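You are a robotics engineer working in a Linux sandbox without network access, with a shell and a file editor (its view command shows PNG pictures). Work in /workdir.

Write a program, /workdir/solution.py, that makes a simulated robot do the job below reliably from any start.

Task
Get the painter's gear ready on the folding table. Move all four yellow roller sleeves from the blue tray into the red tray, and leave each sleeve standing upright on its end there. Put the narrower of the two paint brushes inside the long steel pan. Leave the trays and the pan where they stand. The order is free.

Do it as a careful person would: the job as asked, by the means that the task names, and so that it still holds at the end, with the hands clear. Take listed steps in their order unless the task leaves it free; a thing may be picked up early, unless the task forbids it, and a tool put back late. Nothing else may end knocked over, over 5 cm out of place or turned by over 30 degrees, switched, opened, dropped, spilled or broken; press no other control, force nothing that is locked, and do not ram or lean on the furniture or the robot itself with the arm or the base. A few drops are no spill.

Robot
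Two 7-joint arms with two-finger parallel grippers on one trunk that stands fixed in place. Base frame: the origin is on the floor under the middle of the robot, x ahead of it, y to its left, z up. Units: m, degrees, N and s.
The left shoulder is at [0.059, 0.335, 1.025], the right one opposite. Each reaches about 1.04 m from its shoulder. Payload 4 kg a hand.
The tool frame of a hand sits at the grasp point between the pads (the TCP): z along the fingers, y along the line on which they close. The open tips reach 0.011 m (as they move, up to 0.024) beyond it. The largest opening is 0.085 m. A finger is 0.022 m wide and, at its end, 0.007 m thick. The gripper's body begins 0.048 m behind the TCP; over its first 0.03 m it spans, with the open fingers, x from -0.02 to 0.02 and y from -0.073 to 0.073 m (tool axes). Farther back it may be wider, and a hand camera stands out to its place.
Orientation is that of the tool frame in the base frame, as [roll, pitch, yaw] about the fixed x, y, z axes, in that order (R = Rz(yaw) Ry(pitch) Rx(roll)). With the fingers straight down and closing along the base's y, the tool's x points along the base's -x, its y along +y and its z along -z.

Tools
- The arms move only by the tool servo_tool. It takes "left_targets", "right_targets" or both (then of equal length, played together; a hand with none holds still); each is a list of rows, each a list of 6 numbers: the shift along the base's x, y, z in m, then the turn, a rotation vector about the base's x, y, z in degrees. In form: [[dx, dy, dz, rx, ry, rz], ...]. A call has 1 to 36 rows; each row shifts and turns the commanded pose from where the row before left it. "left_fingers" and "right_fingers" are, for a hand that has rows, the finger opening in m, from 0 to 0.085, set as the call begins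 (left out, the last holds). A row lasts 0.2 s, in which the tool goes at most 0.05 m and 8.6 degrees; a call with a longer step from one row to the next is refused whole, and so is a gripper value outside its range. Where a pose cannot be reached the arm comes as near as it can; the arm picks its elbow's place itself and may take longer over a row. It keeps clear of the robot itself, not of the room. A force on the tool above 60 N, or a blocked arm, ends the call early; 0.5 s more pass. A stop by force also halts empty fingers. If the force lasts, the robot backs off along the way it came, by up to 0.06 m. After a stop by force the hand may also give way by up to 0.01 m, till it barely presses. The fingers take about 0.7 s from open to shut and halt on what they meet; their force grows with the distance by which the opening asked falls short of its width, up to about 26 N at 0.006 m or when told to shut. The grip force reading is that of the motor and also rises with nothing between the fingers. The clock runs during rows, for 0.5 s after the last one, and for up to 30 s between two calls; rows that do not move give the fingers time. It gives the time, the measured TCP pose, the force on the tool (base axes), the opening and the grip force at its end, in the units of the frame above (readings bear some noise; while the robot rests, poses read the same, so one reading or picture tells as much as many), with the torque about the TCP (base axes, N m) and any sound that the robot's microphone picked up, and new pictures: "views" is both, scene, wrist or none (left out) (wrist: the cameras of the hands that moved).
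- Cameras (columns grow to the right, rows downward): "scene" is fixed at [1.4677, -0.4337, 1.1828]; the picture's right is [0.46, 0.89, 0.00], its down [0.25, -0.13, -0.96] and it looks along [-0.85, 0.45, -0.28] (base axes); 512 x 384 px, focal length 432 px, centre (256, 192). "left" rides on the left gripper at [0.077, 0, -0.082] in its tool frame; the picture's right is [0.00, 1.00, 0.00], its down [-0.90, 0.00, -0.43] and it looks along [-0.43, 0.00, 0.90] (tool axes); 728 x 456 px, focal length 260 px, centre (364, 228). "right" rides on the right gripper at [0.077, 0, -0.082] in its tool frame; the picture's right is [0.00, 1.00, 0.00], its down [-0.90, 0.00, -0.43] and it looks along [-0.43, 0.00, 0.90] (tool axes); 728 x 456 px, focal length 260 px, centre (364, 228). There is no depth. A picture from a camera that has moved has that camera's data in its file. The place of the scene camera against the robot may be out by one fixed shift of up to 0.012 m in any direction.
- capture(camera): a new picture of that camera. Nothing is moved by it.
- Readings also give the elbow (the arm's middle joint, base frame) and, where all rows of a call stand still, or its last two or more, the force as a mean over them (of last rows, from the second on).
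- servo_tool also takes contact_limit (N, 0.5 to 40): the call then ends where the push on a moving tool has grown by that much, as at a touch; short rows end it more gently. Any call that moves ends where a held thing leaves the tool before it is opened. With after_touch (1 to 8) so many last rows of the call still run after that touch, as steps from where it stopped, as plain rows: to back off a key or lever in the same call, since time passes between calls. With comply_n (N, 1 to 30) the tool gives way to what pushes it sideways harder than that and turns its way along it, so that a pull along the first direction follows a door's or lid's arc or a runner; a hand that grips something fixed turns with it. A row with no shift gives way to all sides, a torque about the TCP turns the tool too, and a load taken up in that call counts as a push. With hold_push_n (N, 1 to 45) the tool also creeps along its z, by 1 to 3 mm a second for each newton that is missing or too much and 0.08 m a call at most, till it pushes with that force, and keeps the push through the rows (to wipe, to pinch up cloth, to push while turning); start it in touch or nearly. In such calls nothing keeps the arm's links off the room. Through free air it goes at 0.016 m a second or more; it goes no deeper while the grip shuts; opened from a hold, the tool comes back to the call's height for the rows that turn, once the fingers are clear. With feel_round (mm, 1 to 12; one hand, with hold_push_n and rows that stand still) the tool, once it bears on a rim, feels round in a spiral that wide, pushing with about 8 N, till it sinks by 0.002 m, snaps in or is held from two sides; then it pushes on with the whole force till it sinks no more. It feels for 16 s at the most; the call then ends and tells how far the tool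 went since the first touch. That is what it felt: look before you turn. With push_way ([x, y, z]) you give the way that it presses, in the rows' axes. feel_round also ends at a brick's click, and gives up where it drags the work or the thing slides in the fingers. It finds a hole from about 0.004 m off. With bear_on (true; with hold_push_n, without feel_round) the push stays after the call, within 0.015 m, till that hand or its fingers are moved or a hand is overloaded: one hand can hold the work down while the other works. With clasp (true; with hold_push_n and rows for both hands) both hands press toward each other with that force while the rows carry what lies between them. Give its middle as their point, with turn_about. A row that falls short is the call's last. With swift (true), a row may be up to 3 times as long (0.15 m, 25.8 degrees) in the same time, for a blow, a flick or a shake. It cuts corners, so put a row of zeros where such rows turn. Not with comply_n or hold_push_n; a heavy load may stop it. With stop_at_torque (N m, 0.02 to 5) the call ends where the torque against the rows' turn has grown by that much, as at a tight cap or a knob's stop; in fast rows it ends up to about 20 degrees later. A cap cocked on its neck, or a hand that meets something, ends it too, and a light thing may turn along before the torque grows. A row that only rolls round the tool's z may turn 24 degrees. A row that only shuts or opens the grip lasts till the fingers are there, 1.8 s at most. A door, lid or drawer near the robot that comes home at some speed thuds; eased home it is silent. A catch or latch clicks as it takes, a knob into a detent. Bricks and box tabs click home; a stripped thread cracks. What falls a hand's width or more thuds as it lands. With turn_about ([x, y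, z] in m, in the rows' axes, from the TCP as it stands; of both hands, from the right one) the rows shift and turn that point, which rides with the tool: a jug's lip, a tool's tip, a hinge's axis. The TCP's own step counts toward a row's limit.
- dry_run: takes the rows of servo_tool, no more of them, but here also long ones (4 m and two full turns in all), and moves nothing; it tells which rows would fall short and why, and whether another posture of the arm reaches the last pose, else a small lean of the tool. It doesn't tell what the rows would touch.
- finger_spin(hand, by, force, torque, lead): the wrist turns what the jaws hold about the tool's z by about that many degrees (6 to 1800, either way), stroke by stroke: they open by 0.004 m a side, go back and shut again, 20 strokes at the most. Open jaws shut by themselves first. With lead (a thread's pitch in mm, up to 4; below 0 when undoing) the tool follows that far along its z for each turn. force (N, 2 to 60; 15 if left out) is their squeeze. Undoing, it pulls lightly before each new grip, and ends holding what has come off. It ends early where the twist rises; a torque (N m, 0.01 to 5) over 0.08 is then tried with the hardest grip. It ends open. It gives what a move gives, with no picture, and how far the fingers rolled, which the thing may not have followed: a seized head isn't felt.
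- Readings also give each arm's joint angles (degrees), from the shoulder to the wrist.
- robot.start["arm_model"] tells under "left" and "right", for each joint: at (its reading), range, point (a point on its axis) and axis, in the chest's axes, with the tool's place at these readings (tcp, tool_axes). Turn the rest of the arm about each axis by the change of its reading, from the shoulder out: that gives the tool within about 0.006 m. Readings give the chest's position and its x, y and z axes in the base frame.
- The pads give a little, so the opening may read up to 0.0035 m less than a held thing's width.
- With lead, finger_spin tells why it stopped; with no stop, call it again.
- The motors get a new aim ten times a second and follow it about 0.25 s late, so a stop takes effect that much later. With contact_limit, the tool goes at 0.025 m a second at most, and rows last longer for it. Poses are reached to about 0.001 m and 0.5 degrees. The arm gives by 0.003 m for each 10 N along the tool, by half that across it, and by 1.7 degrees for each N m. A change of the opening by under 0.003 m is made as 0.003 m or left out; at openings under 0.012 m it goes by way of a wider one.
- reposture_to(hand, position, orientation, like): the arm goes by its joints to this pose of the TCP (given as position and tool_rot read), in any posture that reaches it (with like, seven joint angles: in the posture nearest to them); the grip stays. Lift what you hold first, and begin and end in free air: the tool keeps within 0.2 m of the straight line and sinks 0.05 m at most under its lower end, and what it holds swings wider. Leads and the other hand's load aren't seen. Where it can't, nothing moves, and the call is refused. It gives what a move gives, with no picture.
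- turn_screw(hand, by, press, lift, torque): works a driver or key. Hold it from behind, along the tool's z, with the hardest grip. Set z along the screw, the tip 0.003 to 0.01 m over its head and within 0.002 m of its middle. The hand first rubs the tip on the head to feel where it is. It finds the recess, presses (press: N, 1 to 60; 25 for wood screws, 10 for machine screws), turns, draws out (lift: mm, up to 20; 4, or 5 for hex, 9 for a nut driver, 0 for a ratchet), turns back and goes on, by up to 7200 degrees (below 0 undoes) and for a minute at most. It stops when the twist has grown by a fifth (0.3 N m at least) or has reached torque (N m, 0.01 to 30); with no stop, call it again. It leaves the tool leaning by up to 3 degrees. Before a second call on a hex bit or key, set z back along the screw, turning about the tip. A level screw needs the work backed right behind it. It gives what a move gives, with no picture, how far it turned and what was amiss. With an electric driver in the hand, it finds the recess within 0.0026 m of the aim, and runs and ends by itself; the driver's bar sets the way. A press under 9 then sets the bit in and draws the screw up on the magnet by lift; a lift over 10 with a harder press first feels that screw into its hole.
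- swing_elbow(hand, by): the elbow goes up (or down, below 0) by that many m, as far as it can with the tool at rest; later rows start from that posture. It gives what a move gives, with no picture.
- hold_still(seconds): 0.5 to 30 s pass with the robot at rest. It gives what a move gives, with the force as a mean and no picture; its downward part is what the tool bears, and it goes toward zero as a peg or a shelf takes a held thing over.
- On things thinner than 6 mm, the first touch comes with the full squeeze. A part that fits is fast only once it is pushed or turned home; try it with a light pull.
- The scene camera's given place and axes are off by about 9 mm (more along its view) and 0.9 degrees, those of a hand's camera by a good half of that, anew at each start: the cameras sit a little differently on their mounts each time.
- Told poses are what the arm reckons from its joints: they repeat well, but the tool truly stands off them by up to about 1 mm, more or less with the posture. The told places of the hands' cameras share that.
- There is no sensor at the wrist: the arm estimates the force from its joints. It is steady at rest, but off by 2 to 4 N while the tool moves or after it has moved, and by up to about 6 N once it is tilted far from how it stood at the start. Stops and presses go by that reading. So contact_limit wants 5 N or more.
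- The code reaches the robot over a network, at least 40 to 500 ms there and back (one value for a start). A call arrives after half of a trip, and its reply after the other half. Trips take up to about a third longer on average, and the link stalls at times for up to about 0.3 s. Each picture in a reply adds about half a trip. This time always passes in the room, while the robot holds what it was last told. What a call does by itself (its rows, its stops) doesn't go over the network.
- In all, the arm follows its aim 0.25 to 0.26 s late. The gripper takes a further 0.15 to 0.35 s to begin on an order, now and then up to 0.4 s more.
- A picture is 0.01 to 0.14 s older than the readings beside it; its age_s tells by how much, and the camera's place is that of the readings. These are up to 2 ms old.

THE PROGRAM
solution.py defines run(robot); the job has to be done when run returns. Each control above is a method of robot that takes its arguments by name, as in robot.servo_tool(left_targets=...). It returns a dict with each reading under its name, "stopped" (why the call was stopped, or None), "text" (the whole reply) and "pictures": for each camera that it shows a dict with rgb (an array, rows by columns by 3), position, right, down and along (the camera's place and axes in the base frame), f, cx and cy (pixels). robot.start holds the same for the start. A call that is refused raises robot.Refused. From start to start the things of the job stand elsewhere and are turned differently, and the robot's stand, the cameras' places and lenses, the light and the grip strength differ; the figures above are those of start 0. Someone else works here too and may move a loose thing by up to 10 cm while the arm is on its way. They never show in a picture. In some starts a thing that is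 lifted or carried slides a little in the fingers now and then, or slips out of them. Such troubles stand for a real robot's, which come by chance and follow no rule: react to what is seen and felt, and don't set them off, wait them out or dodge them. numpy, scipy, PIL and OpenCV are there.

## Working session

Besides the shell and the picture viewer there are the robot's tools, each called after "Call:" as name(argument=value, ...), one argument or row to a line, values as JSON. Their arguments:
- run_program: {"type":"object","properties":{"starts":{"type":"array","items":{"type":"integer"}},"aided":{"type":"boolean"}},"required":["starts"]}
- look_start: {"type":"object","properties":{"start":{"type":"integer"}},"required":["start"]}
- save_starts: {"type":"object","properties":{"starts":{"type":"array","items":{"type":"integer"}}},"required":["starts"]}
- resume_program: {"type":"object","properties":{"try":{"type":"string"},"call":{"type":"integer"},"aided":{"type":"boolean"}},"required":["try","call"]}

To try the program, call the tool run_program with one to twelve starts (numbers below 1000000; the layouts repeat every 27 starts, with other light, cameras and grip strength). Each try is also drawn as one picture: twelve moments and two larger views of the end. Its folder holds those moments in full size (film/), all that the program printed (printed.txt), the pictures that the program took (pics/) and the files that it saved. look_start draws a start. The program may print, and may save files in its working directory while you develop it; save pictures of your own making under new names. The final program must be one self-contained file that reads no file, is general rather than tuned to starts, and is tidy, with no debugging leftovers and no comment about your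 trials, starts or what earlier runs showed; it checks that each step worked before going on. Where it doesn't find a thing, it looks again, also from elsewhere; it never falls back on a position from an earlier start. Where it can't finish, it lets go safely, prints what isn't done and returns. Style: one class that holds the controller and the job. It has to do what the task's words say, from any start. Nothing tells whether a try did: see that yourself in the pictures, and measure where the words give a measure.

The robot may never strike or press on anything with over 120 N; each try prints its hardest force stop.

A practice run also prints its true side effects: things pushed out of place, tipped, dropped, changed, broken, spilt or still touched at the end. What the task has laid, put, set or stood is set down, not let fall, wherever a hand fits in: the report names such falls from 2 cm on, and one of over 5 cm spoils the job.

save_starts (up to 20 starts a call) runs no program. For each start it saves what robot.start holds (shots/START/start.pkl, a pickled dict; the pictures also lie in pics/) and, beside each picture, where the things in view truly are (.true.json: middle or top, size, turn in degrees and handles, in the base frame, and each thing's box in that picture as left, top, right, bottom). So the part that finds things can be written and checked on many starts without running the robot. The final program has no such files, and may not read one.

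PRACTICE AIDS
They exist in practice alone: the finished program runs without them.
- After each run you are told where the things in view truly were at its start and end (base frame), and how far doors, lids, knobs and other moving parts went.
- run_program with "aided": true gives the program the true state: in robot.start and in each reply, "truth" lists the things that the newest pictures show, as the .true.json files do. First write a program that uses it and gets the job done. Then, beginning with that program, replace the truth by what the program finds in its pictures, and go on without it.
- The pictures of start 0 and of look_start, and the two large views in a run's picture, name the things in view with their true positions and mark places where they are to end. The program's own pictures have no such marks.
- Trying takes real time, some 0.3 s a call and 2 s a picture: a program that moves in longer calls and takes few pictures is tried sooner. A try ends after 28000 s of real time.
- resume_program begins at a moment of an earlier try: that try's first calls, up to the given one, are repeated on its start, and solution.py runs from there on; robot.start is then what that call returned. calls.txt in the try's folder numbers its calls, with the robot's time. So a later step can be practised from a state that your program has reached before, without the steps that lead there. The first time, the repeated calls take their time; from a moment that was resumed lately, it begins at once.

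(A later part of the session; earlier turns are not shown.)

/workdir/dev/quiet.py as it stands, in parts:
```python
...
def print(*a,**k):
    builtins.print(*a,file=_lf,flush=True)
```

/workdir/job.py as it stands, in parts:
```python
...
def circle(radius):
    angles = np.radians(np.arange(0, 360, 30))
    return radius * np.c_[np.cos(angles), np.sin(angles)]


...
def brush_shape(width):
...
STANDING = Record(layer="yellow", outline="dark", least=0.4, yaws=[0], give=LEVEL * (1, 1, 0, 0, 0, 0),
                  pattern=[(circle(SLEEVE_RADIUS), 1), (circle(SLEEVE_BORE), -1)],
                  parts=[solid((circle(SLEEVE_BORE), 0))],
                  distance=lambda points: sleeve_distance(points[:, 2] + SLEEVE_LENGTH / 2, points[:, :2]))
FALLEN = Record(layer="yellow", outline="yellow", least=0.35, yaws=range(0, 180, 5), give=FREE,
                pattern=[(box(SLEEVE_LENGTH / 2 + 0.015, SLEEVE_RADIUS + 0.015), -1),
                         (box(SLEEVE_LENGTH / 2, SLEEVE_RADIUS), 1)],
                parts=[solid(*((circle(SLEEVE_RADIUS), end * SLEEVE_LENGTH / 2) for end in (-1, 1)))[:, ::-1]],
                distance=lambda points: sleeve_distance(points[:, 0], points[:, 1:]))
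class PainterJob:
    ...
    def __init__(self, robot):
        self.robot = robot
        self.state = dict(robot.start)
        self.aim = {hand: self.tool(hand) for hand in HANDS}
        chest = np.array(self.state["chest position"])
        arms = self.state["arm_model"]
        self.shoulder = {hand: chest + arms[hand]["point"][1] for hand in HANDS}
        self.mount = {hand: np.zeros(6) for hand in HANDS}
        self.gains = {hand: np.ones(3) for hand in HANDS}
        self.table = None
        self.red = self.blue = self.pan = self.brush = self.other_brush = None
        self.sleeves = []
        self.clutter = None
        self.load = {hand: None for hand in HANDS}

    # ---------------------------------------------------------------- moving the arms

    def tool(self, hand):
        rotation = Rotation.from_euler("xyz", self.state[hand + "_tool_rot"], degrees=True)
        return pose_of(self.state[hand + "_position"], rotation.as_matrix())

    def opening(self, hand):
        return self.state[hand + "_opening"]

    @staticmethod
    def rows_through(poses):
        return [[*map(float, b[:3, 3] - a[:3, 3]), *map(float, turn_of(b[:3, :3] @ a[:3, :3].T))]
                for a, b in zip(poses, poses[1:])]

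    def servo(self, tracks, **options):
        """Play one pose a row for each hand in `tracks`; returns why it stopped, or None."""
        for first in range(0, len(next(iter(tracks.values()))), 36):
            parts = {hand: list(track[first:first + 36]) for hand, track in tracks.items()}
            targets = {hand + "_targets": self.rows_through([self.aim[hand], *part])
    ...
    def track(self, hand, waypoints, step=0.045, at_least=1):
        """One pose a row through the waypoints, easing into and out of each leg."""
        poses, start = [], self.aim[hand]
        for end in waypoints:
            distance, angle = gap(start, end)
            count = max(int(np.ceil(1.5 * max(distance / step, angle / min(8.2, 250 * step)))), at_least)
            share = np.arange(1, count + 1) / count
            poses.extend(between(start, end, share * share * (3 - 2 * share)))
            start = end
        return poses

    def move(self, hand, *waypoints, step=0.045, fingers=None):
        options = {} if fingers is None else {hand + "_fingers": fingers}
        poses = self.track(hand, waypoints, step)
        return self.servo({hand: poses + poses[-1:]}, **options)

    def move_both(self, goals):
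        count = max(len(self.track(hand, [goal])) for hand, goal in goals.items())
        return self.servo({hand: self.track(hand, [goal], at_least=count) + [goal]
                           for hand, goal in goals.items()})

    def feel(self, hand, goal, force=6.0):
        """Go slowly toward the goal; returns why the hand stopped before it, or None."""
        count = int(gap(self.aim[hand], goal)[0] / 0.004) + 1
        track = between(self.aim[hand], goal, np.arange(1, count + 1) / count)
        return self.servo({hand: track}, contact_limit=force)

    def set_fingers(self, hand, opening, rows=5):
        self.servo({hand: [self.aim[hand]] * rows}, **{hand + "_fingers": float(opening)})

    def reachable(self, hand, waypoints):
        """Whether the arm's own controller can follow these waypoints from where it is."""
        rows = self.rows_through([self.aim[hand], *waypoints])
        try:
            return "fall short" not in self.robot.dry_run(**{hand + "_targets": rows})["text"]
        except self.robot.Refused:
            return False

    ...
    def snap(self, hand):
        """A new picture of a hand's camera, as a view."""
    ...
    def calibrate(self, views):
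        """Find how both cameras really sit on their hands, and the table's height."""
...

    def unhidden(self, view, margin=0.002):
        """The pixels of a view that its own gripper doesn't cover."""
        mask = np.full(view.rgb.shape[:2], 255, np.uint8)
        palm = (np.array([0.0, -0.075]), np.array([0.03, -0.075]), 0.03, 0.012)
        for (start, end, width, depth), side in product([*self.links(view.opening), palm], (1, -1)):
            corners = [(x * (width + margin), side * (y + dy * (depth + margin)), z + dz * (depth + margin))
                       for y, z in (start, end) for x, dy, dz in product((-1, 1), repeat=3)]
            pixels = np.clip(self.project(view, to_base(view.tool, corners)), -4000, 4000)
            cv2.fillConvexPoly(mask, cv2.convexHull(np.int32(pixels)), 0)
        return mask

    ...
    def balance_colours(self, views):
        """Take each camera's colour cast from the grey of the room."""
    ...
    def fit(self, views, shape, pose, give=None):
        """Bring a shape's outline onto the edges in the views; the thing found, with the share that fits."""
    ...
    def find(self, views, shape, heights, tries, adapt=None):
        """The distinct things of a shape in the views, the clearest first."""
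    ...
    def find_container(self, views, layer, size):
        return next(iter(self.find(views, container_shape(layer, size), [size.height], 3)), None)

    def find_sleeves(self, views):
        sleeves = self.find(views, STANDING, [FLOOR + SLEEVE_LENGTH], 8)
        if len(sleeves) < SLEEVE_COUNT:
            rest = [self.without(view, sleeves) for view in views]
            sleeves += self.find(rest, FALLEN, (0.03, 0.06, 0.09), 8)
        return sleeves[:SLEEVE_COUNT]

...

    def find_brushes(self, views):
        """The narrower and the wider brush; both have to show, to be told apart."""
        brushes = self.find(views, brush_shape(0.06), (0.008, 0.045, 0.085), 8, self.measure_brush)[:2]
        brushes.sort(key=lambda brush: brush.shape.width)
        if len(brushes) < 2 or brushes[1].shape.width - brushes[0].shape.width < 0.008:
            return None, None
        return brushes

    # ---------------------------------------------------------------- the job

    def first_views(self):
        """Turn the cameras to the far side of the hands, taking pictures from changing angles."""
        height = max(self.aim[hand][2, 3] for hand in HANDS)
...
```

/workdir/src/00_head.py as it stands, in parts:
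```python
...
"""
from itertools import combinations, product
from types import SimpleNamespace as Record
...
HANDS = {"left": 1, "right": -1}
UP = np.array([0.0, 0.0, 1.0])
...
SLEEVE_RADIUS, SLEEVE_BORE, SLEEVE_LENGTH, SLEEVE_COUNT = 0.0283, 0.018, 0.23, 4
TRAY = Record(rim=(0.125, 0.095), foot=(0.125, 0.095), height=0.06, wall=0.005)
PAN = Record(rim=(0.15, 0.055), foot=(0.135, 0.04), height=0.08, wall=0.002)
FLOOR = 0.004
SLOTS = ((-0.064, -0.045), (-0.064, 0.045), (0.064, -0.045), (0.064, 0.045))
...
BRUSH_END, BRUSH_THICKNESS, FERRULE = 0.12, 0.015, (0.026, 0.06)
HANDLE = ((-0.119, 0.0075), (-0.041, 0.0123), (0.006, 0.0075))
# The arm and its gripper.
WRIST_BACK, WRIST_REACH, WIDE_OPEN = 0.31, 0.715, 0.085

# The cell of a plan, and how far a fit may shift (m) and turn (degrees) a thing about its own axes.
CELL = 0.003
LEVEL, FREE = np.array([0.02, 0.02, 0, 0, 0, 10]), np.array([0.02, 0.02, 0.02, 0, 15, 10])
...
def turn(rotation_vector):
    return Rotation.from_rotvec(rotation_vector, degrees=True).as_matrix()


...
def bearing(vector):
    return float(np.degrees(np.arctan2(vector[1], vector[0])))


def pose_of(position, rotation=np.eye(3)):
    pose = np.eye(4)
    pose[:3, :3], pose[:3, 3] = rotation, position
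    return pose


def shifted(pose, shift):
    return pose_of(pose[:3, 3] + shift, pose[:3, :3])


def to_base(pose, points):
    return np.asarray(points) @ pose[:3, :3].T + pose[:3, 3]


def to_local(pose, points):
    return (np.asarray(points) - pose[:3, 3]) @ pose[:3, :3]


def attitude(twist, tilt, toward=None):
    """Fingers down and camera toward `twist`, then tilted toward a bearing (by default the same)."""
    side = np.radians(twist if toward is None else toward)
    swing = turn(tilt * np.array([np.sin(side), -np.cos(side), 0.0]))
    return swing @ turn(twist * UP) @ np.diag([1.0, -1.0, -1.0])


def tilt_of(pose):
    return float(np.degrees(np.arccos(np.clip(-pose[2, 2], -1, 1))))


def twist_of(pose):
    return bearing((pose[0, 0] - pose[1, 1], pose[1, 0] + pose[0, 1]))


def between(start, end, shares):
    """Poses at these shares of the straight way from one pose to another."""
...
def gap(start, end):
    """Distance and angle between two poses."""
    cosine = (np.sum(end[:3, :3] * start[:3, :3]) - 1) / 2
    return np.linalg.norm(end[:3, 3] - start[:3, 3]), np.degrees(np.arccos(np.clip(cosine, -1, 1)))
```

```bash
cd /workdir; for d in runs/*_start2; do echo $d; ls $d; done; d=$(ls -d runs/*_start2 | tail -1); cut -c1-220 $d/log.txt 2>/dev/null | tail -32; tail -20 $d/printed.txt | cut -c1-220
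```

```text
runs/004_start2
calls.txt
film
film.png
pics
printed.txt
solution.py
views.pkl
left at [0.8295 0.3108 0.8427] err mm [ 0.1 -0.8 -0.8] deg 0.34 [-8.8, 62.9, -16.2, 45.3, 2.8, 54.2, 32.1] F [0.4, 0.4, 0.4] T [-0.08, -0.1, 0.19] o 0.0505 0.1 t 134.5
  LOOK 35 above [('roller', [0.595, -0.291, 0.859], 0.0, 0), ('roller', [0.597, -0.171, 0.859], 0.0, 0), ('roller', [0.687, -0.29, 0.859], 1.0, 0), ('roller', [0.688, -0.171, 0.859], 0.0, 0), ('sash b', [0.846, 0.302, 0.
left at [0.8553 0.2965 0.7699] err mm [-0.1 -0.1  0.6] deg 0.22 [-6.1, 72.1, -15.1, 37.6, 3.2, 52.2, 32.1] F [-0.3, 2.0, -0.1] T [-0.12, -0.24, 0.16] o 0.0505 0.1 t 137.1
  LOOK 36 at [('roller', [0.595, -0.291, 0.859], 0.0, 0), ('roller', [0.597, -0.171, 0.859], 0.0, 0), ('roller', [0.687, -0.29, 0.859], 1.0, 0), ('roller', [0.688, -0.171, 0.859], 0.0, 0), ('sash b', [0.846, 0.302, 0.748
grip 0.0221 44.7 [-0.3, 1.8, -0.3] None
  LOOK 37 gripped [('roller', [0.595, -0.291, 0.859], 0.0, 0), ('roller', [0.597, -0.171, 0.859], 0.0, 0), ('roller', [0.687, -0.29, 0.859], 1.0, 0), ('roller', [0.688, -0.171, 0.859], 0.0, 0), ('sash b', [0.846, 0.302, 
left at [0.8353 0.3079 0.895 ] err mm [-0.6  0.1  0. ] deg 0.46 [-7.8, 61.5, -16.0, 38.3, 2.3, 62.3, 31.9] F [0.8, 1.0, -0.3] T [-0.01, 0.04, -0.06] o 0.0221 45.2 t 141.9
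  LOOK 38 lifted [('roller', [0.595, -0.291, 0.859], 0.0, 0), ('roller', [0.597, -0.171, 0.859], 0.0, 0), ('roller', [0.687, -0.29, 0.859], 1.0, 0), ('roller', [0.688, -0.171, 0.859], 0.0, 0), ('sash b', [0.827, 0.313, 0
left at [0.6301 0.3687 0.8839] err mm [ 0.1 -0.5  1.2] deg 0.2 [-32.2, 52.6, -36.5, 68.2, 6.9, 68.4, 94.4] F [2.1, 0.3, -1.2] T [-0.13, 0.24, -0.04] o 0.0221 44.2 t 145.8
  LOOK 39 carried [('roller', [0.595, -0.291, 0.859], 0.0, 0), ('roller', [0.597, -0.171, 0.859], 0.0, 0), ('roller', [0.687, -0.29, 0.859], 1.0, 0), ('roller', [0.688, -0.171, 0.859], 0.0, 0), ('sash b', [0.631, 0.379, 
left at [0.6311 0.3694 0.8426] err mm [ 1.1  0.2 -0.1] deg 0.19 [-32.2, 55.6, -35.7, 70.5, 7.8, 63.5, 95.3] F [-1.2, 1.9, 0.2] T [-0.3, -0.18, 0.23] o 0.0221 44.6 t 147.8
  LOOK 40 low [('roller', [0.595, -0.291, 0.859], 0.0, 0), ('roller', [0.597, -0.171, 0.859], 0.0, 0), ('roller', [0.687, -0.29, 0.859], 1.0, 0), ('roller', [0.688, -0.171, 0.859], 0.0, 0), ('sash b', [0.631, 0.379, 0.82
stopped stopped in row 17 (left hand): the force on the tool changed by as much as was asked; the commanded pose now lies on the row's line, as far along as the tool got
left at [0.63   0.3698 0.7837] err mm [ 0.   0.6 21. ] deg 0.49 [-31.9, 60.3, -34.4, 72.8, 9.5, 57.0, 96.8] F [0.2, 1.8, 1.9] T [-0.18, -0.01, 0.09] o 0.0221 44.8 t 152.7
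  LOOK 41 down [('roller', [0.595, -0.291, 0.859], 0.0, 0), ('roller', [0.597, -0.171, 0.859], 0.0, 0), ('roller', [0.687, -0.29, 0.859], 1.0, 0), ('roller', [0.688, -0.171, 0.859], 0.0, 0), ('sash b', [0.63, 0.38, 0.761
left at [0.6302 0.3695 0.7879] err mm [ 0.2 -0.3  0.2] deg 0.3 [-31.6, 59.9, -34.2, 72.4, 9.3, 57.8, 96.0] F [1.4, 1.8, -0.8] T [-0.35, -0.01, 0.0] o 0.0221 45.0 t 154.3
grip 0.0297 0.0 [0.7, 1.5, 1.3] None
  LOOK 42 released [('roller', [0.595, -0.291, 0.859], 0.0, 0), ('roller', [0.597, -0.171, 0.859], 0.0, 0), ('roller', [0.687, -0.29, 0.859], 1.0, 0), ('roller', [0.688, -0.171, 0.859], 0.0, 0), ('sash b', [0.63, 0.379, 
left at [0.6285 0.369  0.9313] err mm [-1.5 -0.2 -1.4] deg 0.19 [-32.2, 49.5, -37.3, 64.9, 5.6, 74.3, 93.7] F [1.2, 0.2, -0.9] T [-0.12, 0.06, 0.05] o 0.03 0.1 t 159.2
  LOOK 43 end [('roller', [0.595, -0.291, 0.859], 0.0, 0), ('roller', [0.597, -0.171, 0.859], 0.0, 0), ('roller', [0.687, -0.29, 0.859], 1.0, 0), ('roller', [0.688, -0.171, 0.859], 0.0, 0), ('sash b', [0.63, 0.379, 0.752
```

```bash
cd /workdir; grep -n "LOOK" runs/004_start2/printed.txt | grep -o "LOOK [0-9]* [a-z]*\|'sash b'[^)]*)" | paste -sd' ' | sed 's/LOOK/\nLOOK/g' | grep sash | cut -c1-100 | awk 'NR<3 || NR>20'; grep -B8 "LOOK 35" runs/004_start2/printed.txt | cut -c1-130
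```

```text
LOOK 0 survey 'sash b', [0.898, 0.265, 0.748], 150.0, 0) 
LOOK 1 above 'sash b', [0.898, 0.265, 0.748], 150.0, 0) 
LOOK 20 lifted 'sash b', [0.898, 0.265, 0.748], 150.0, 0) 
LOOK 21 carried 'sash b', [0.898, 0.265, 0.748], 150.0, 0) 
LOOK 22 low 'sash b', [0.898, 0.265, 0.748], 150.0, 0) 
LOOK 23 down 'sash b', [0.898, 0.265, 0.748], 150.0, 0) 
LOOK 24 released 'sash b', [0.898, 0.265, 0.748], 150.0, 0) 
LOOK 25 above 'sash b', [0.898, 0.265, 0.748], 150.0, 0) 
LOOK 26 at 'sash b', [0.898, 0.265, 0.748], 150.0, 0) 
LOOK 27 gripped 'sash b', [0.898, 0.265, 0.748], 150.0, 0) 
LOOK 28 lifted 'sash b', [0.898, 0.265, 0.748], 150.0, 0) 
LOOK 29 carried 'sash b', [0.898, 0.265, 0.748], 150.0, 0) 
LOOK 30 low 'sash b', [0.898, 0.265, 0.748], 150.0, 0) 
LOOK 31 down 'sash b', [0.898, 0.265, 0.748], 150.0, 0) 
LOOK 32 released 'sash b', [0.898, 0.265, 0.748], 150.0, 0) 
LOOK 33 survey 'sash b', [0.898, 0.265, 0.748], 150.0, 0) 
LOOK 34 above 'sash b', [0.846, 0.302, 0.748], 150.0, 0) 
LOOK 35 above 'sash b', [0.846, 0.302, 0.748], 150.0, 0) 
LOOK 36 at 'sash b', [0.846, 0.302, 0.748], 150.0, 0) 
LOOK 37 gripped 'sash b', [0.846, 0.302, 0.748], 150.0, 0) 
LOOK 38 lifted 'sash b', [0.827, 0.313, 0.873], 149.0, 0) 
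LOOK 39 carried 'sash b', [0.631, 0.379, 0.861], 90.0, 0) 
LOOK 40 low 'sash b', [0.631, 0.379, 0.82], 90.0, 0) 
LOOK 41 down 'sash b', [0.63, 0.38, 0.761], 90.0, 0) 
LOOK 42 released 'sash b', [0.63, 0.379, 0.752], 90.0, 0) 
LOOK 43 end 'sash b', [0.63, 0.379, 0.752], 90.0, 0)
right at [ 0.4493 -0.3499  1.1192] err mm [-0.7  0.1 -0.8] deg 0.75 [-32.6, -7.6, -23.2, 104.8, -8.4, 57.1, 12.3] F [0.3, 0.5, -0.
left at [0.7209 0.2507 1.0495] err mm [ 0.9  0.7 -0.5] deg 0.22 [1.7, 27.1, -6.0, 80.9, 0.9, 37.4, 3.4] F [1.4, 2.1, 0.0] T [0.03,
  LOOK 33 survey [('roller', [0.595, -0.291, 0.859], 0.0, 0), ('roller', [0.597, -0.171, 0.859], 0.0, 0), ('roller', [0.687, -0.29
tilt 34
left at [0.8635 0.2843 0.836 ] err mm [-1.2  0.1  0.7] deg 0.28 [-11.8, 63.5, -21.9, 53.4, 0.2, 36.2, 36.5] F [2.0, 0.8, 1.1] T [-
  LOOK 34 above [('roller', [0.595, -0.291, 0.859], 0.0, 0), ('roller', [0.597, -0.171, 0.859], 0.0, 0), ('roller', [0.687, -0.29,
tilt 22
left at [0.8295 0.3108 0.8427] err mm [ 0.1 -0.8 -0.8] deg 0.34 [-8.8, 62.9, -16.2, 45.3, 2.8, 54.2, 32.1] F [0.4, 0.4, 0.4] T [-0
  LOOK 35 above [('roller', [0.595, -0.291, 0.859], 0.0, 0), ('roller', [0.597, -0.171, 0.859], 0.0, 0), ('roller', [0.687, -0.29,
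```

```bash
cd /workdir; python3 - <<'E'
import re
s=open('src/20_camera.py').read()
a=s.index('    @staticmethod\n    def links'); b=s.index('    def unhidden')
s=s[:a]+s[b:]
s=s.replace('''        palm = (np.array([0.0, -0.075]), np.array([0.03, -0.075]), 0.03, 0.012)
''','').replace("product([*self.links(view.opening), palm], (1, -1))","product(links(view.opening), (1, -1))")
open('src/20_camera.py','w').write(s)

s=open('src/00_head.py').read()
s=s.replace("from itertools import","from functools import lru_cache\nfrom itertools import")
s=s.replace('''WRIST_BACK, WRIST_REACH, WIDE_OPEN = 0.31, 0.715, 0.085
''','''WRIST_BACK, WRIST_REACH, WIDE_OPEN, FINGER_HALF_WIDTH = 0.31, 0.715, 0.085, 0.011
''')
s=s.replace('''def to_base(''','''def raised(pose, height):
    return shifted(pose, max(height - pose[2, 3], 0) * UP)


def to_base(''',1)
open('src/00_head.py','w').write(s)

s=open('src/10_motion.py').read()
a=s.index("        self.table = None"); b=s.index("    # ---------------------------------------------------------------- moving")
s=s[:a]+'''        self.table = None
        self.high = 1.12
        self.red = self.blue = self.pan = self.brush = self.wide_brush = None
        self.brush_widths = None
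        self.sleeves = []
        self.stood_at = []
        self.load = None

'''+s[b:]
open('src/10_motion.py','w').write(s)

s=open('src/30_seeing.py').read()
a=s.index("    def find_brushes")
s=s[:a]+'''    def find_brushes(self, views):
        """The narrower and the wider brush; once they have been compared, either is known alone."""
        brushes = self.find(views, brush_shape(0.06), (0.008, 0.045, 0.085), 8, self.measure_brush)[:2]
        widths = [brush.shape.width for brush in brushes]
        if self.brush_widths is None and len(brushes) == 2 and np.ptp(widths) > 0.008:
            self.brush_widths = sorted(widths)
        if self.brush_widths is None:
            return None, None
        return [next((brush for brush in brushes if abs(brush.shape.width - width) < np.ptp(self.brush_widths) / 2),
                     None) for width in self.brush_widths]

'''
open('src/30_seeing.py','w').write(s)
E
cat > src/07_gripper.py <<'E'
def links(opening):
    """One side of the gripper as bars in the tool frame: (y, z) to (y, z), half width, half depth."""
    swing = np.arcsin((opening / 2 - 0.0055) / 0.0575)
    drive = np.radians(32.5) - swing
    joint = np.array([opening / 2 + 0.0077, 0.0575 * np.cos(swing) - 0.0775])
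    heel, root = joint + [0.018, -0.0065], np.array([0.0306, -0.0835])
    knuckle = root + 0.0318 * np.array([np.cos(drive), np.sin(drive)])
    pad = np.array([opening / 2 + 0.0036, joint[1]])
    return [(pad + [0, 0.008], pad + [0, 0.0412], FINGER_HALF_WIDTH, 0.0036),
            (joint + [0.001, 0.018], joint, 0.0135, 0.006),
            (joint + [0.002, 0.012], heel, 0.0135, 0.006),
            (joint, np.array([0.0132, -0.0775]), 0.0195, 0.006),
            (heel, knuckle, 0.011, 0.0055),
            (knuckle, root, 0.011, 0.006),
            (np.array([0.0, -0.075]), np.array([0.03, -0.075]), 0.03, 0.012)]


def fingertip(opening):
    _, pad_end, _, depth = links(opening)[0]
    return pad_end[1] + depth


@lru_cache(maxsize=None)
def hand_balls(opening):
    """The camera, wrist and gripper as balls in the tool frame: rows of x, y, z and radius."""
    balls = [(0.08, 0, -0.095, 0.03), (0.05, 0, -0.12, 0.025)]
    balls += [(0, 0, -back, 0.038 if back < 0.14 else 0.047) for back in np.arange(0.105, WRIST_BACK, 0.025)]
    for start, end, width, depth in links(opening):
        middles = np.linspace(start, end, int(np.linalg.norm(end - start) / depth) + 2)
        balls += [(x * (width - depth), side * y, z, depth) for (y, z), x, side in product(middles, (-1, 0, 1), (1, -1))]
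    return np.array(balls)


E
cat > src/40_planning.py <<'E'
    # ---------------------------------------------------------------- choosing grips and ways

    def room(self, poses, balls, but=None):
        """How near balls that are carried through these poses come to the table and the things."""
        points = np.vstack([to_base(pose, balls[:, :3]) for pose in poses])
        things = (self.red, self.blue, self.pan, self.brush, self.wide_brush, *self.sleeves)
        distances = [thing.shape.distance(to_local(thing.pose, points)) for thing in things if thing and thing is not but]
        return np.min(np.min([points[:, 2] - self.table, *distances], 0) - np.tile(balls[:, 3], len(poses)))

    def room_between(self, start, end, balls, but=None):
        distance, angle = gap(start, end)
        return self.room(between(start, end, np.linspace(0, 1, int(distance / 0.012 + angle / 4) + 2)), balls, but)

    def strain(self, hand, pose):
        """How awkward a tool pose is for an arm; infinite beyond its reach."""
        reach = np.linalg.norm(pose[:3, 3] - WRIST_BACK * pose[:3, 2] - self.shoulder[hand])
        twist, tilt = abs(twist_of(pose)), tilt_of(pose)
        if not 0.3 < reach < WRIST_REACH or twist > 140 or tilt > 75:
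            return np.inf
        return twist / 150 + tilt / 200 + 3 * max(reach - 0.68, 0) - 0.5 * HANDS[hand] * pose[1, 3]

    def route(self, hand, start, goal, lowest, balls, but=None):
        """Waypoints up, across and down that keep these balls clear, as low as may be; or None."""
        for height in (lowest, self.high - 0.03, self.high + 0.1):
            up, over = raised(start, max(height, lowest)), raised(goal, max(height, lowest))
            if (max(self.strain(hand, up), self.strain(hand, over)) < np.inf
                    and self.room_between(up, over, balls, but) > 0.015):
                return [up, over, goal]
        return None

    def sleeve_grips(self, sleeve):
        """Grips across a sleeve, near an end that is to be its top.

        A grip's `frame` is the pose of the thing as gripped, and `balls` fill the thing in that frame.
        """
        end = pose_of((SLEEVE_LENGTH / 2, 0, 0), turn((0, 90, 0)))
        frames = [sleeve.pose] if sleeve.shape is STANDING else [
            sleeve.pose @ pose_of(np.zeros(3), turn(yaw * UP)) @ end for yaw in (0, 180)]
        balls = np.array([(0, 0, -z, SLEEVE_RADIUS) for z in np.linspace(SLEEVE_RADIUS, SLEEVE_LENGTH - SLEEVE_RADIUS, 12)]
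                         + [(x, y, 0.006 - SLEEVE_LENGTH, 0.006) for x, y in circle(SLEEVE_RADIUS - 0.006)])
        tilts = (12, 20, 28, 36, 44, 52, 60, -28, -44, -60)
        for frame, depth, twist, tilt in product(frames, (0.031, 0.05), range(0, 360, 15), tilts):
            rotation = attitude(twist, tilt)
            pose = frame @ pose_of(-depth * UP - 0.005 * rotation[:, 2], rotation)
            if abs(pose[2, 1]) < 0.3:
                yield Record(pose=pose, back=0.085 * UP, frame=frame, balls=balls, lift=0.095, press=0.01,
                             open=WIDE_OPEN, squeeze=0.031, held=0.033, release=0.066,
                             cost=abs(tilt_of(pose) - 30) / 80 + 10 * depth + 3 * abs(pose[2, 1]))

    def brush_grips(self, brush, by_ferrule=False):
        """Grips across a brush's handle or ferrule, with the fingertips just clear of what it lies on."""
        width = brush.shape.width
        lengths = np.linspace(-1, 1, 24) * (BRUSH_END - BRUSH_THICKNESS / 2)
        halves = np.interp(lengths, *zip(*HANDLE, (FERRULE[0], width / 2))) - BRUSH_THICKNESS / 2
        balls = np.array([(x, side * y, 0, BRUSH_THICKNESS / 2) for x, y in zip(lengths, halves) for side in (-1, 0, 1)])
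        spots = [(np.mean(FERRULE), round(width, 3))] if by_ferrule else [(HANDLE[1][0], 0.022), (-0.015, 0.018)]
        for (x, held), clear, twist, tilt, skew in product(spots, (0.0025, 0.0065), (0, 180), range(0, 72, 4),
                                                           (0, -15, 15, -30, 30)):
            poses = [pose_of((x, 0, clear - BRUSH_THICKNESS / 2), attitude(twist + extra, tilt))
                     @ pose_of((FINGER_HALF_WIDTH, 0, -fingertip(held))) for extra in (skew, 0)]
            pose = brush.pose @ poses[0]
            # A skewed grip turns the brush into line with the fingers as they shut.
            yield Record(pose=pose, back=-0.1 * pose[:3, 2], frame=pose @ np.linalg.inv(poses[1]), balls=balls,
                         lift=0.11, press=0, open=min(held + 0.024 + abs(skew) / 2000, WIDE_OPEN), squeeze=0,
                         held=held, release=held + 0.009,
                         cost=tilt / 100 + 100 * clear + abs(skew) / 12 + 15 * abs(x - spots[0][0]))

    def rests_in_tray(self, grip):
        """Poses for a gripped sleeve in the red tray, with their costs; the far slots are filled first."""
        source = (self.blue or grip.thing).pose
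        for slot, spin in product(SLOTS, range(0, 360, 15)):
            top = to_base(self.red.pose, (*slot, FLOOR + SLEEVE_LENGTH - TRAY.height))
            frame = pose_of(top, turn(spin * UP))
            yield 2 * gap(frame, grip.frame)[0] - 8 * gap(frame, source)[0], frame

    def rests_in_pan(self, grip):
        """Poses for a gripped brush along the pan; best with the bristles on its floor, and nearly level."""
        for yaw, pitch, rise in product((0, 180), range(0, 22, 3), np.arange(0.001, 0.04, 0.004)):
            middle = rise + BRUSH_END * np.sin(np.radians(pitch))
            yield 30 * (middle + rise), self.pan.pose @ pose_of(
                (0, 0, FLOOR - PAN.height + BRUSH_THICKNESS / 2 + middle), turn(yaw * UP) @ turn((0, pitch, 0)))

    def rests_nearer(self, grip):
        """Poses on the table, nearer to the shoulder, for a brush whose handle is out of reach."""
        inward = bearing(self.shoulder[grip.hand] - grip.frame[:3, 3])
        yaw = bearing(grip.frame[:, 0])
        askew = (inward - yaw + 90) % 180 - 90
        for distance, aside, share in product((0.05, 0.08, 0.11, 0.14), (0, -20, 20, -40, 40), (0, 0.5, 1)):
            spot = grip.frame[:3, 3] + turn((inward + aside) * UP)[:, 0] * distance
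            yield (10 * abs(distance - 0.11) + abs(aside) / 100 + (1 - share) * abs(askew) / 30,
                   pose_of((*spot[:2], self.table + BRUSH_THICKNESS / 2 + 0.001), turn((yaw + share * askew) * UP)))

    def deliveries(self, grip, start):
        """Clear ways from `start` to the tool poses at which the gripped thing may be let go, the best first."""
        hold = np.linalg.inv(grip.pose) @ grip.frame
        load = np.c_[to_base(hold, grip.balls[:, :3]), grip.balls[:, 3]]
        hand = hand_balls(grip.release)
        goals = [(cost, frame @ np.linalg.inv(hold)) for cost, frame in grip.rests(grip)]
        goals = [(cost + self.strain(grip.hand, goal) + gap(grip.pose, goal)[1] / 300, goal) for cost, goal in goals
                 if abs(twist_of(goal) - twist_of(grip.pose)) < 165]
        for cost, goal in sorted(goals, key=lambda entry: entry[0]):
            above = shifted(goal, grip.lift * UP)
            if (cost < np.inf and self.room([goal], hand, grip.thing) > min(0.003, goal[2, 3] - self.table - 0.025)
                    and self.room_between(shifted(goal, 0.012 * UP), above, np.r_[hand, load], grip.thing) > 0.006):
                lowest = max(grip.pose[2, 3], goal[2, 3]) + grip.lift
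                way = self.route(grip.hand, start, goal, lowest, np.r_[hand, load], grip.thing)
                if way:
                    yield way

    def choose(self, thing, grips, rests):
        """The best grip with which a hand can take a thing to one of its rests, or None."""
        options = []
        for grip, hand in product(grips, HANDS):
            cost = grip.cost + self.strain(hand, grip.pose)
            if cost < np.inf:
                room = self.room([grip.pose], hand_balls(grip.open))
                if room > 0.002:
                    options.append(Record(**{**vars(grip), "cost": cost - 25 * min(room, 0.012)},
                                          hand=hand, thing=thing, rests=rests))
        trials = 0
        for grip in sorted(options, key=lambda option: option.cost):
            hand, balls, hover = grip.hand, hand_balls(grip.open), shifted(grip.pose, grip.back)
            if min(self.room_between(grip.pose, end, balls) for end in (hover, raised(grip.pose, self.high))) < 0.002:
                continue
            grip.approach = self.route(hand, self.aim[hand], hover, 0, balls)
            way = grip.approach and next(self.deliveries(grip, grip.pose), None)
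            if way:
                self.park(*(other for other in HANDS if other != hand))
                if self.reachable(hand, [*grip.approach, grip.pose, *way]):
                    return grip
                trials += 1
                if trials == 25:
                    break
        return None

E
cat > src/50_handling.py <<'E'
    # ---------------------------------------------------------------- picking up and setting down

    def go(self, hand, *waypoints, **options):
        stopped = self.move(hand, *waypoints, **options)
        if stopped:
            raise RuntimeError(f"the {hand} arm didn't get there: {stopped}")

    def go_both(self, goals, **options):
        stopped = self.move_both(goals, **options)
        if stopped:
            raise RuntimeError(f"the arms didn't get there: {stopped}")

    def rise(self, *hands):
        for hand in hands:
            if self.aim[hand][2, 3] < self.high - 0.04:
                self.move(hand, raised(self.aim[hand], self.high))

    def park(self, *hands):
        goals = {hand: pose_of((0.4, HANDS[hand] * 0.5, self.high), attitude(0, 15)) for hand in hands}
        if any(gap(self.aim[hand], goal)[0] > 0.02 for hand, goal in goals.items()):
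            self.rise(*hands)
            self.go_both(goals)

    def holding(self, hand):
        return self.opening(hand) > 0.008 and self.state[hand + "_grip_force"] > 3

    def check_hold(self, grip):
        self.servo({grip.hand: [self.aim[grip.hand]] * 3})
        if not self.holding(grip.hand):
            raise RuntimeError(f"the {grip.hand} hand lost what it held")

    def carry(self, grip, waypoints, step=0.025):
        """Move with a load; a stop that leaves the load in the hand and nothing in its way is passed over."""
        for goal in waypoints:
            for _ in range(4):
                distance, angle = gap(self.aim[grip.hand], goal)
                stopped = (distance > 0.001 or angle > 0.5) and self.move(grip.hand, goal, step=step)
                if stopped or not self.holding(grip.hand):
                    self.check_hold(grip)
                if not stopped or "held thing" not in stopped:
                    break
            if stopped:
                raise RuntimeError(f"the {grip.hand} arm didn't get there: {stopped}")

    def aim_at(self, grip, tolerance):
        """Look at the thing from close by and move the grip with it; returns how far that is."""
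        thing = grip.thing
        seen = self.fit([self.snap(grip.hand)], thing.shape, thing.pose, np.minimum(thing.shape.give, LEVEL))
        change = seen.pose @ np.linalg.inv(thing.pose)
        distance, angle = gap(grip.pose, change @ grip.pose)
        if seen.share < 0.5 or distance > tolerance or angle > 6:
            raise RuntimeError("the thing to be picked up isn't where it was")
        thing.pose, grip.pose, grip.frame = seen.pose, change @ grip.pose, change @ grip.frame
        return distance

    def pick_up(self, grip):
        hand = grip.hand
        self.go(hand, *grip.approach, fingers=grip.open)
        self.aim_at(grip, 0.012)
        self.go(hand, shifted(grip.pose, 0.6 * grip.back), step=0.025)
        if self.feel(hand, grip.pose, 10):
            raise RuntimeError(f"the {hand} hand touched something on its way down")
        if self.aim_at(grip, 0.008) > 0.003:
            self.go(hand, grip.pose, step=0.005)
        self.set_fingers(hand, grip.squeeze, rows=7)
        if not self.holding(hand) or abs(self.opening(hand) - grip.held) > 0.009:
            self.set_fingers(hand, grip.open)
            raise RuntimeError(f"the {hand} hand didn't get a proper hold")
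        self.load = grip

    def look_at_container(self, hand, container):
        """Follow a container that has been moved, as far as the hand's camera shows it."""
        view = self.snap(hand)
        seen = self.fit([view], container.shape, container.pose)
        if seen.visible > 30:
            if seen.share < 0.5:
                seen = self.find_container([view], container.shape.layer, container.shape.size)
            if seen is None:
                raise RuntimeError("the container isn't where it was")
            container.pose = seen.pose

    def bring(self, grip, container):
        """Carry the load over its rest, looking at the container there; the tool pose to let go at."""
        hand = grip.hand
        for _ in range(4):
            ways = islice(self.deliveries(grip, self.aim[hand]), 10)
            way = next((way for way in ways if self.reachable(hand, way)), None)
            if way is None:
                break
            arrived = gap(self.aim[hand], way[1])[0] < 0.012
            self.carry(grip, way[:2])
            if arrived or container is None:
                return way[2]
            self.look_at_container(hand, container)
        raise RuntimeError("there is no clear way to set the load down")

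    def set_down(self, grip, rest):
        """Lower the load till it bears or is at its rest, let go and draw the hand up; the load's pose."""
        hand, bottom = grip.hand, shifted(rest, -grip.press * UP)
        self.carry(grip, [shifted(rest, 0.035 * UP)], step=0.02)
        for _ in range(2):
            if not self.feel(hand, bottom) or self.aim[hand][2, 3] < rest[2, 3] + 0.005:
                break
        self.check_hold(grip)
        if self.aim[hand][2, 3] > rest[2, 3] + 0.025:
            raise RuntimeError("something is in the way under the load")
        self.release(grip)
        return rest @ np.linalg.inv(grip.pose) @ grip.frame

    def release(self, grip):
        hand = grip.hand
        self.set_fingers(hand, grip.release, rows=7)
        self.load = None
        self.go(hand, shifted(self.aim[hand], 0.1 * UP), step=0.02)

    def let_go_safely(self):
        """After a setback, put a load back where it came from or else down where it is."""
        grip = self.load
        if grip and self.holding(grip.hand):
            try:
                height = max(self.aim[grip.hand][2, 3], self.high + 0.1 if grip.press else 0, grip.pose[2, 3] + grip.lift)
                self.carry(grip, [raised(self.aim[grip.hand], height), raised(grip.pose, height)])
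                self.set_down(grip, grip.pose)
            except (RuntimeError, self.robot.Refused):
                if self.load and self.holding(grip.hand):
                    self.feel(grip.hand, shifted(self.aim[grip.hand], (self.table - self.aim[grip.hand][2, 3]) * UP))
                    self.set_fingers(grip.hand, grip.release, rows=7)
        self.load = None
        self.rise(*HANDS)

E
cat > src/60_survey.py <<'E'
    # ---------------------------------------------------------------- the job

    def first_views(self):
        """Turn the cameras to the far side of the hands, taking pictures from changing angles."""
        self.go_both({hand: raised(self.aim[hand], self.high) for hand in HANDS})
        wound = {hand: np.sign(arm["at"][6] * arm["axis"][6][2]) for hand, arm in self.state["arm_model"].items()}
        views = []
        for x, y, twist, tilt in ((0.48, 0.30, 115, 12), (0.54, 0.30, 55, 25), (0.56, 0.38, 0, 48),
                                  (0.62, 0.42, -45, 22), (0.72, 0.27, 0, 38)):
            self.go_both({hand: pose_of((x, side * y, self.high), attitude(wound[hand] * twist, tilt, 0))
                          for hand, side in HANDS.items()})
            views += [self.snap(hand) for hand in HANDS]
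        return views

    def row_of_views(self, x, tilt, sideways):
        """Four pictures from above, along a line across the table."""
        views = []
        for middle in (sideways, -sideways):
            self.go_both({hand: pose_of((x, middle + 0.28 * side, self.high), attitude(0, tilt))
                          for hand, side in HANDS.items()}, left_fingers=WIDE_OPEN, right_fingers=WIDE_OPEN)
            views += [self.snap(hand) for hand in HANDS]
        return views

    def set_up_cameras(self):
        views = self.first_views()
        for row in (*SURVEY_ROWS, None):
            if self.calibrate(views):
                self.balance_colours(views)
                self.high = self.table + 0.38
                return
            if row:
                views += self.row_of_views(*row)
        raise RuntimeError("the pictures show too little to calibrate the cameras")

    def survey(self):
        """Find everything afresh, from further places as long as something is missing."""
        self.rise(*HANDS)
        views = self.row_of_views(*SURVEY_ROWS[0])
        for row in SURVEY_ROWS[1:]:
            views += self.row_of_views(*row)
            self.red, self.blue = (self.find_container(views, colour, TRAY) for colour in ("red", "blue"))
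            self.pan = self.find_container(views, "steel", PAN)
            self.sleeves = self.find_sleeves(views)
            self.brush, self.wide_brush = self.find_brushes(views)
            if all((self.red, self.blue, self.pan, self.brush)) and len(self.sleeves) == SLEEVE_COUNT:
                return

    @staticmethod
    def inside(thing, container):
        """Whether a thing lies within a container's rim, and under it unless it is a standing sleeve."""
        if not (thing and container):
            return False
        corners = to_local(container.pose, to_base(thing.pose, np.vstack(thing.shape.parts)))
        return (np.all(abs(corners[:, :2]) < container.shape.size.rim)
                and (thing.shape is STANDING or np.all(corners[:, 2] < 0)))

    def is_stood(self, sleeve):
        """Whether a sleeve stands in the red tray where a hand set it down."""
        return (sleeve.shape is STANDING and self.inside(sleeve, self.red)
                and any(np.linalg.norm(to_local(self.red.pose, sleeve.pose[:3, 3]) - spot) < 0.015
                        or gap(sleeve.pose, pose)[0] < 0.015 for spot, pose in self.stood_at))

    def undone(self):
        missing = SLEEVE_COUNT - sum(map(self.is_stood, self.sleeves))
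        notes = [f"{missing} of the roller sleeves not stood in the red tray"] if missing else []
        return notes + ([] if self.inside(self.brush, self.pan) else ["the narrow brush not inside the steel pan"])

    def stand_next_sleeve(self):
        """Stand one more sleeve in the red tray, the nearest first; False if none is left that can be."""
        waiting = [sleeve for sleeve in self.sleeves if self.red and not self.is_stood(sleeve)]
        waiting.sort(key=lambda sleeve: np.linalg.norm((sleeve.pose - self.red.pose)[:2, 3]))
        grips = (self.choose(sleeve, self.sleeve_grips(sleeve), self.rests_in_tray) for sleeve in waiting)
        grip = next(filter(None, grips), None)
        if grip is None:
            return False
        self.pick_up(grip)
        top = self.set_down(grip, self.bring(grip, self.red))
        top = pose_of((*top[:2, 3], self.table + FLOOR + SLEEVE_LENGTH))
        self.stood_at.append((to_local(self.red.pose, top[:3, 3]), top))
        seen = self.fit([self.snap(grip.hand)], STANDING, top)
        if seen.share < 0.5 or not self.is_stood(seen):
            raise RuntimeError("the sleeve doesn't show where it was set down")
        vars(grip.thing).update(vars(seen))
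        return True

    def lay_brush(self):
        """Lay the narrow brush in the pan, or first nearer on the table; False if there is nothing to do."""
        brush = self.brush
        if not (brush and self.pan) or self.inside(brush, self.pan):
            return False
        container, grip = self.pan, self.choose(brush, self.brush_grips(brush), self.rests_in_pan)
        if grip is None:
            container, grip = None, self.choose(brush, self.brush_grips(brush, by_ferrule=True), self.rests_nearer)
        if grip is None:
            return False
        self.pick_up(grip)
        self.set_down(grip, self.bring(grip, container))
        return True

    def work(self):
        """Do what can be done after one survey; whether anything was moved."""
        moved = False
        while self.stand_next_sleeve():
            moved = True
        return self.lay_brush() or moved

    def run(self):
        setbacks = (RuntimeError, self.robot.Refused)
        idle, notes = 0, ["nothing begun"]
        for rounds_left in reversed(range(ROUNDS)):
            try:
                if self.table is None:
                    self.set_up_cameras()
                self.survey()
                notes = self.undone()
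                if not notes or not rounds_left or idle == 2:
                    break
                idle = 0 if self.work() else idle + 1
            except setbacks as setback:
                print("Looking again:", setback)
                self.let_go_safely()
        try:
            self.park(*HANDS)
        except setbacks as setback:
            print("The hands aren't parked:", setback)
        print("Not done: " + "; ".join(notes) if notes else "Done.")
E
python3 - <<'E'
s=open('/workdir/src/00_head.py').read()
s=s.replace("import combinations, product","import combinations, islice, product")
s=s.replace('''# The cell of a plan''','''# Rows of pictures over the table (x, tilt, first shift along y), and how often the job may start over.
SURVEY_ROWS = ((0.74, 33, 0.14), (0.57, 25, -0.14), (0.42, 18, 0.2), (0.66, 45, -0.07))
ROUNDS = 10

# The cell of a plan''')
open('/workdir/src/00_head.py','w').write(s)
s=open('/workdir/src/10_motion.py').read()
s=s.replace('''    def move_both(self, goals):''','''    def move_both(self, goals, **options):''').replace('''                           for hand, goal in goals.items()})''','''                           for hand, goal in goals.items()}, **options)''')
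s=s.replace('''            distance, angle = gap(start, end)
            count = max(int(np.ceil(1.5''','''            distance, angle = gap(start, end)
            count = max(int(np.ceil(1.5''')
open('/workdir/src/10_motion.py','w').write(s)
E
./build.sh; wc -l job.py
cat >> dev/off.py <<'E'
def D(f): return 'None' if f is None else f"{f.share:.2f} {np.round(f.pose[:3,3],3).tolist()} y{bearing(f.pose[:,0]):.0f} p{np.degrees(np.arcsin(f.pose[2,0])):.0f}"+(f" w{f.shape.width:.3f}" if hasattr(f.shape,'width') else '')
def P(T): return f"{np.round(T[:3,3],3).tolist()} tw{twist_of(T):.0f} ti{tilt_of(T):.0f}"
def offline(j):
    j.reachable=lambda *a:True; j.park=lambda *a:None
    for h,s in HANDS.items(): j.aim[h]=pose_of((0.57,s*0.3,1.12),attitude(0,25))
def show(j,g):
    if g is None: print('    NO GRIP'); return
    w=next(j.deliveries(g,g.pose)); F=w[2]@np.linalg.inv(g.pose)@g.frame
    print(f"    {g.hand[0]} {P(g.pose)} o{g.open:.3f} room{j.room([g.pose],hand_balls(g.open)):.4f} via z{w[1][2,3]:.3f} -> {P(w[2])} room{j.room([w[2]],hand_balls(g.release),g.thing):.4f} frame {np.round(F[:3,3],3).tolist()} p{np.degrees(np.arcsin(F[2,0])):.0f}")
    return F
E
cat > dev/t7.py <<'E'
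from off import *
for d in ('12','18','9','24','19','17','5'):
    j,V=load('runs/007_start'+d); F=V[:13]; offline(j); print(d)
    j.red,j.blue,j.pan=j.find_container(F,'red',TRAY),j.find_container(F,'blue',TRAY),j.find_container(F,'steel',PAN)
    j.sleeves=j.find_sleeves(F); j.brush,j.wide_brush=j.find_brushes(F)
    f=j.fit([V[26]],j.pan.shape,j.pan.pose); print('  pan',D(j.pan),'held view',D(f),f.visible)
    f=j.fit([V[15]],j.red.shape,j.red.pose); print('  red',D(j.red),'held view',D(f),f.visible)
    if d in('12','18','9'):
        for s in sorted(j.sleeves,key=lambda s:np.linalg.norm((s.pose-j.red.pose)[:2,3])):
            t=time.time(); g=j.choose(s,j.sleeve_grips(s),j.rests_in_tray); s.pose=pose_of(show(j,g)[:3,3])
        t=time.time(); show(j,j.choose(j.brush,j.brush_grips(j.brush),j.rests_in_pan)); print('   %.1fs'%(time.time()-t))
    j.sleeves=j.find_sleeves(V[18:22])
    for s in j.sleeves:
        if s.shape is FALLEN: t=time.time(); print('  fallen',D(s)); show(j,j.choose(s,j.sleeve_grips(s),j.rests_in_tray)); print('   %.1fs'%(time.time()-t))
    j.sleeves=[]; j.brush,_=j.find_brushes(V[27:30]); print('  brush',D(j.brush),j.inside(j.brush,j.pan))
    if not j.inside(j.brush,j.pan):
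        g=j.choose(j.brush,j.brush_grips(j.brush),j.rests_in_pan); show(j,g)
        if g is None: show(j,j.choose(j.brush,j.brush_grips(j.brush,True),j.rests_nearer))
E
python3 dev/t7.py
```

```text
962 job.py
12
  pan 0.87 [0.68, 0.228, 0.82] y90 p0 held view 0.82 [0.682, 0.229, 0.82] y90 p0 57
  red 0.98 [0.692, -0.38, 0.8] y90 p0 held view 0.82 [0.691, -0.381, 0.8] y90 p0 132
    r [0.734, -0.161, 0.947] tw0 ti28 o0.085 room0.0142 via z1.042 -> [0.734, -0.444, 0.947] tw0 ti28 room0.1292 frame [0.737, -0.444, 0.974] p0
    r [0.644, -0.162, 0.947] tw0 ti28 o0.085 room0.0142 via z1.042 -> [0.644, -0.444, 0.947] tw0 ti28 room0.0552 frame [0.647, -0.444, 0.974] p0
    r [0.733, -0.042, 0.947] tw0 ti28 o0.085 room0.0142 via z1.042 -> [0.735, -0.316, 0.947] tw0 ti28 room0.0364 frame [0.737, -0.316, 0.974] p0
    r [0.643, -0.041, 0.947] tw0 ti28 o0.085 room0.0142 via z1.042 -> [0.645, -0.316, 0.947] tw0 ti28 room0.0364 frame [0.647, -0.316, 0.974] p0
    l [0.973, 0.099, 0.765] tw-30 ti56 o0.046 room0.0053 via z0.929 -> [0.681, 0.206, 0.819] tw-90 ti71 room0.0044 frame [0.68, 0.228, 0.795] p-15
   0.2s
  brush 0.78 [0.666, 0.218, 0.747] y84 p0 w0.051 True
18
  pan 0.81 [0.632, 0.378, 0.82] y91 p0 held view 0.89 [0.631, 0.378, 0.82] y91 p0 68
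  red 0.91 [0.642, -0.23, 0.8] y90 p0 held view 0.85 [0.642, -0.229, 0.8] y90 p0 132
    r [0.685, -0.01, 0.947] tw0 ti28 o0.085 room0.0142 via z1.042 -> [0.685, -0.294, 0.947] tw0 ti28 room0.1292 frame [0.687, -0.294, 0.974] p0
    r [0.595, -0.01, 0.947] tw0 ti28 o0.085 room0.0142 via z1.042 -> [0.595, -0.294, 0.947] tw0 ti28 room0.0553 frame [0.597, -0.294, 0.974] p0
    l [0.685, 0.11, 0.947] tw0 ti28 o0.085 room0.0142 via z1.042 -> [0.595, -0.166, 0.947] tw0 ti28 room0.0364 frame [0.597, -0.166, 0.974] p0
    l [0.594, 0.11, 0.947] tw0 ti36 o0.085 room0.0142 via z1.042 -> [0.684, -0.165, 0.947] tw-15 ti36 room0.0100 frame [0.687, -0.166, 0.974] p0
    l [0.93, 0.247, 0.768] tw-30 ti40 o0.046 room0.0059 via z0.922 -> [0.632, 0.351, 0.812] tw-89 ti55 room0.0060 frame [0.632, 0.378, 0.783] p-15
   0.2s
  fallen 0.68 [0.7, -0.258, 0.794] y89 p-14
    r [0.699, -0.344, 0.818] tw-91 ti48 o0.085 room0.0068 via z1.042 -> [0.685, -0.293, 0.947] tw-15 ti28 room0.0173 frame [0.687, -0.294, 0.974] p0
   0.8s
  brush 0.86 [0.751, 0.358, 0.747] y90 p0 w0.051 False
    l [0.754, 0.31, 0.768] tw-75 ti8 o0.053 room0.0024 via z0.901 -> [0.632, 0.332, 0.791] tw-89 ti14 room0.0039 frame [0.632, 0.378, 0.765] p-6
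9
  pan 0.78 [0.632, 0.182, 0.819] y90 p0 held view 0.93 [0.63, 0.182, 0.819] y91 p0 67
  red 0.95 [0.641, -0.429, 0.799] y90 p0 held view 0.83 [0.64, -0.429, 0.799] y90 p0 136
    r [0.594, -0.209, 0.946] tw0 ti28 o0.085 room0.0142 via z1.041 -> [0.593, -0.493, 0.946] tw0 ti28 room0.1292 frame [0.595, -0.493, 0.973] p0
    r [0.684, -0.209, 0.946] tw0 ti28 o0.085 room0.0142 via z1.041 -> [0.683, -0.493, 0.946] tw0 ti28 room0.0203 frame [0.685, -0.493, 0.973] p0
    r [0.594, -0.089, 0.946] tw0 ti28 o0.085 room0.0142 via z1.041 -> [0.593, -0.365, 0.946] tw0 ti28 room0.0364 frame [0.596, -0.365, 0.973] p0
    r [0.684, -0.089, 0.946] tw0 ti28 o0.085 room0.0142 via z1.041 -> [0.683, -0.365, 0.946] tw0 ti28 room0.0203 frame [0.686, -0.365, 0.973] p0
    l [0.928, 0.05, 0.767] tw-30 ti44 o0.046 room0.0058 via z0.920 -> [0.632, 0.156, 0.81] tw-90 ti59 room0.0041 frame [0.632, 0.182, 0.783] p-15
   0.2s
  brush 0.78 [0.894, 0.069, 0.746] y150 p0 w0.051 False
    l [0.921, 0.053, 0.767] tw-30 ti44 o0.046 room0.0058 via z0.920 -> [0.632, 0.156, 0.81] tw-90 ti59 room0.0041 frame [0.632, 0.182, 0.783] p-15
24
  pan 0.74 [0.63, 0.281, 0.819] y90 p0 held view 0.91 [0.63, 0.28, 0.819] y90 p0 66
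  red 0.97 [0.64, -0.329, 0.799] y90 p0 held view 0.84 [0.64, -0.329, 0.799] y90 p0 128
  fallen 0.98 [0.687, -0.302, 0.801] y90 p16
    r [0.685, -0.22, 0.828] tw83 ti26 o0.085 room0.0058 via z1.040 -> [0.682, -0.268, 0.945] tw45 ti52 room0.0203 frame [0.685, -0.265, 0.973] p-0
   1.6s
  brush 0.78 [0.663, 0.327, 0.826] y104 p-1 w0.049 False
    l [0.675, 0.277, 0.846] tw-76 ti1 o0.046 room0.0109 via z0.956 -> [0.631, 0.231, 0.789] tw-90 ti6 room0.0043 frame [0.63, 0.281, 0.764] p-6
19
  pan 0.80 [0.628, 0.276, 0.821] y91 p0 held view 0.89 [0.628, 0.277, 0.821] y90 p0 67
  red 0.95 [0.639, -0.33, 0.801] y90 p0 held view 0.82 [0.637, -0.331, 0.801] y90 p0 132
  brush 0.70 [0.642, 0.242, 0.789] y96 p-22 w0.053 False
    l [0.647, 0.201, 0.827] tw-84 ti22 o0.046 room0.0021 via z0.937 -> [0.629, 0.226, 0.791] tw-89 ti6 room0.0043 frame [0.628, 0.276, 0.767] p-6
17
  pan 0.78 [0.63, 0.28, 0.819] y91 p0 held view 0.85 [0.629, 0.281, 0.819] y91 p0 64
  red 0.98 [0.637, -0.328, 0.799] y90 p0 held view 0.84 [0.638, -0.328, 0.799] y90 p0 132
  brush 0.84 [0.817, 0.283, 0.747] y87 p0 w0.051 False
    l [0.814, 0.243, 0.769] tw-63 ti28 o0.061 room0.0086 via z0.908 -> [0.63, 0.245, 0.798] tw-89 ti37 room0.0038 frame [0.63, 0.28, 0.771] p-9
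5
  pan 0.80 [0.628, 0.378, 0.821] y90 p0 held view 0.87 [0.627, 0.378, 0.821] y90 p0 68
  red 0.89 [0.639, -0.231, 0.801] y90 p0 held view 0.84 [0.638, -0.231, 0.801] y90 p0 130
  brush 0.85 [0.739, 0.395, 0.749] y103 p0 w0.048 False
    l [0.75, 0.344, 0.768] tw-77 ti0 o0.046 room0.0050 via z0.901 -> [0.628, 0.329, 0.791] tw-90 ti6 room0.0043 frame [0.628, 0.378, 0.766] p-6
```

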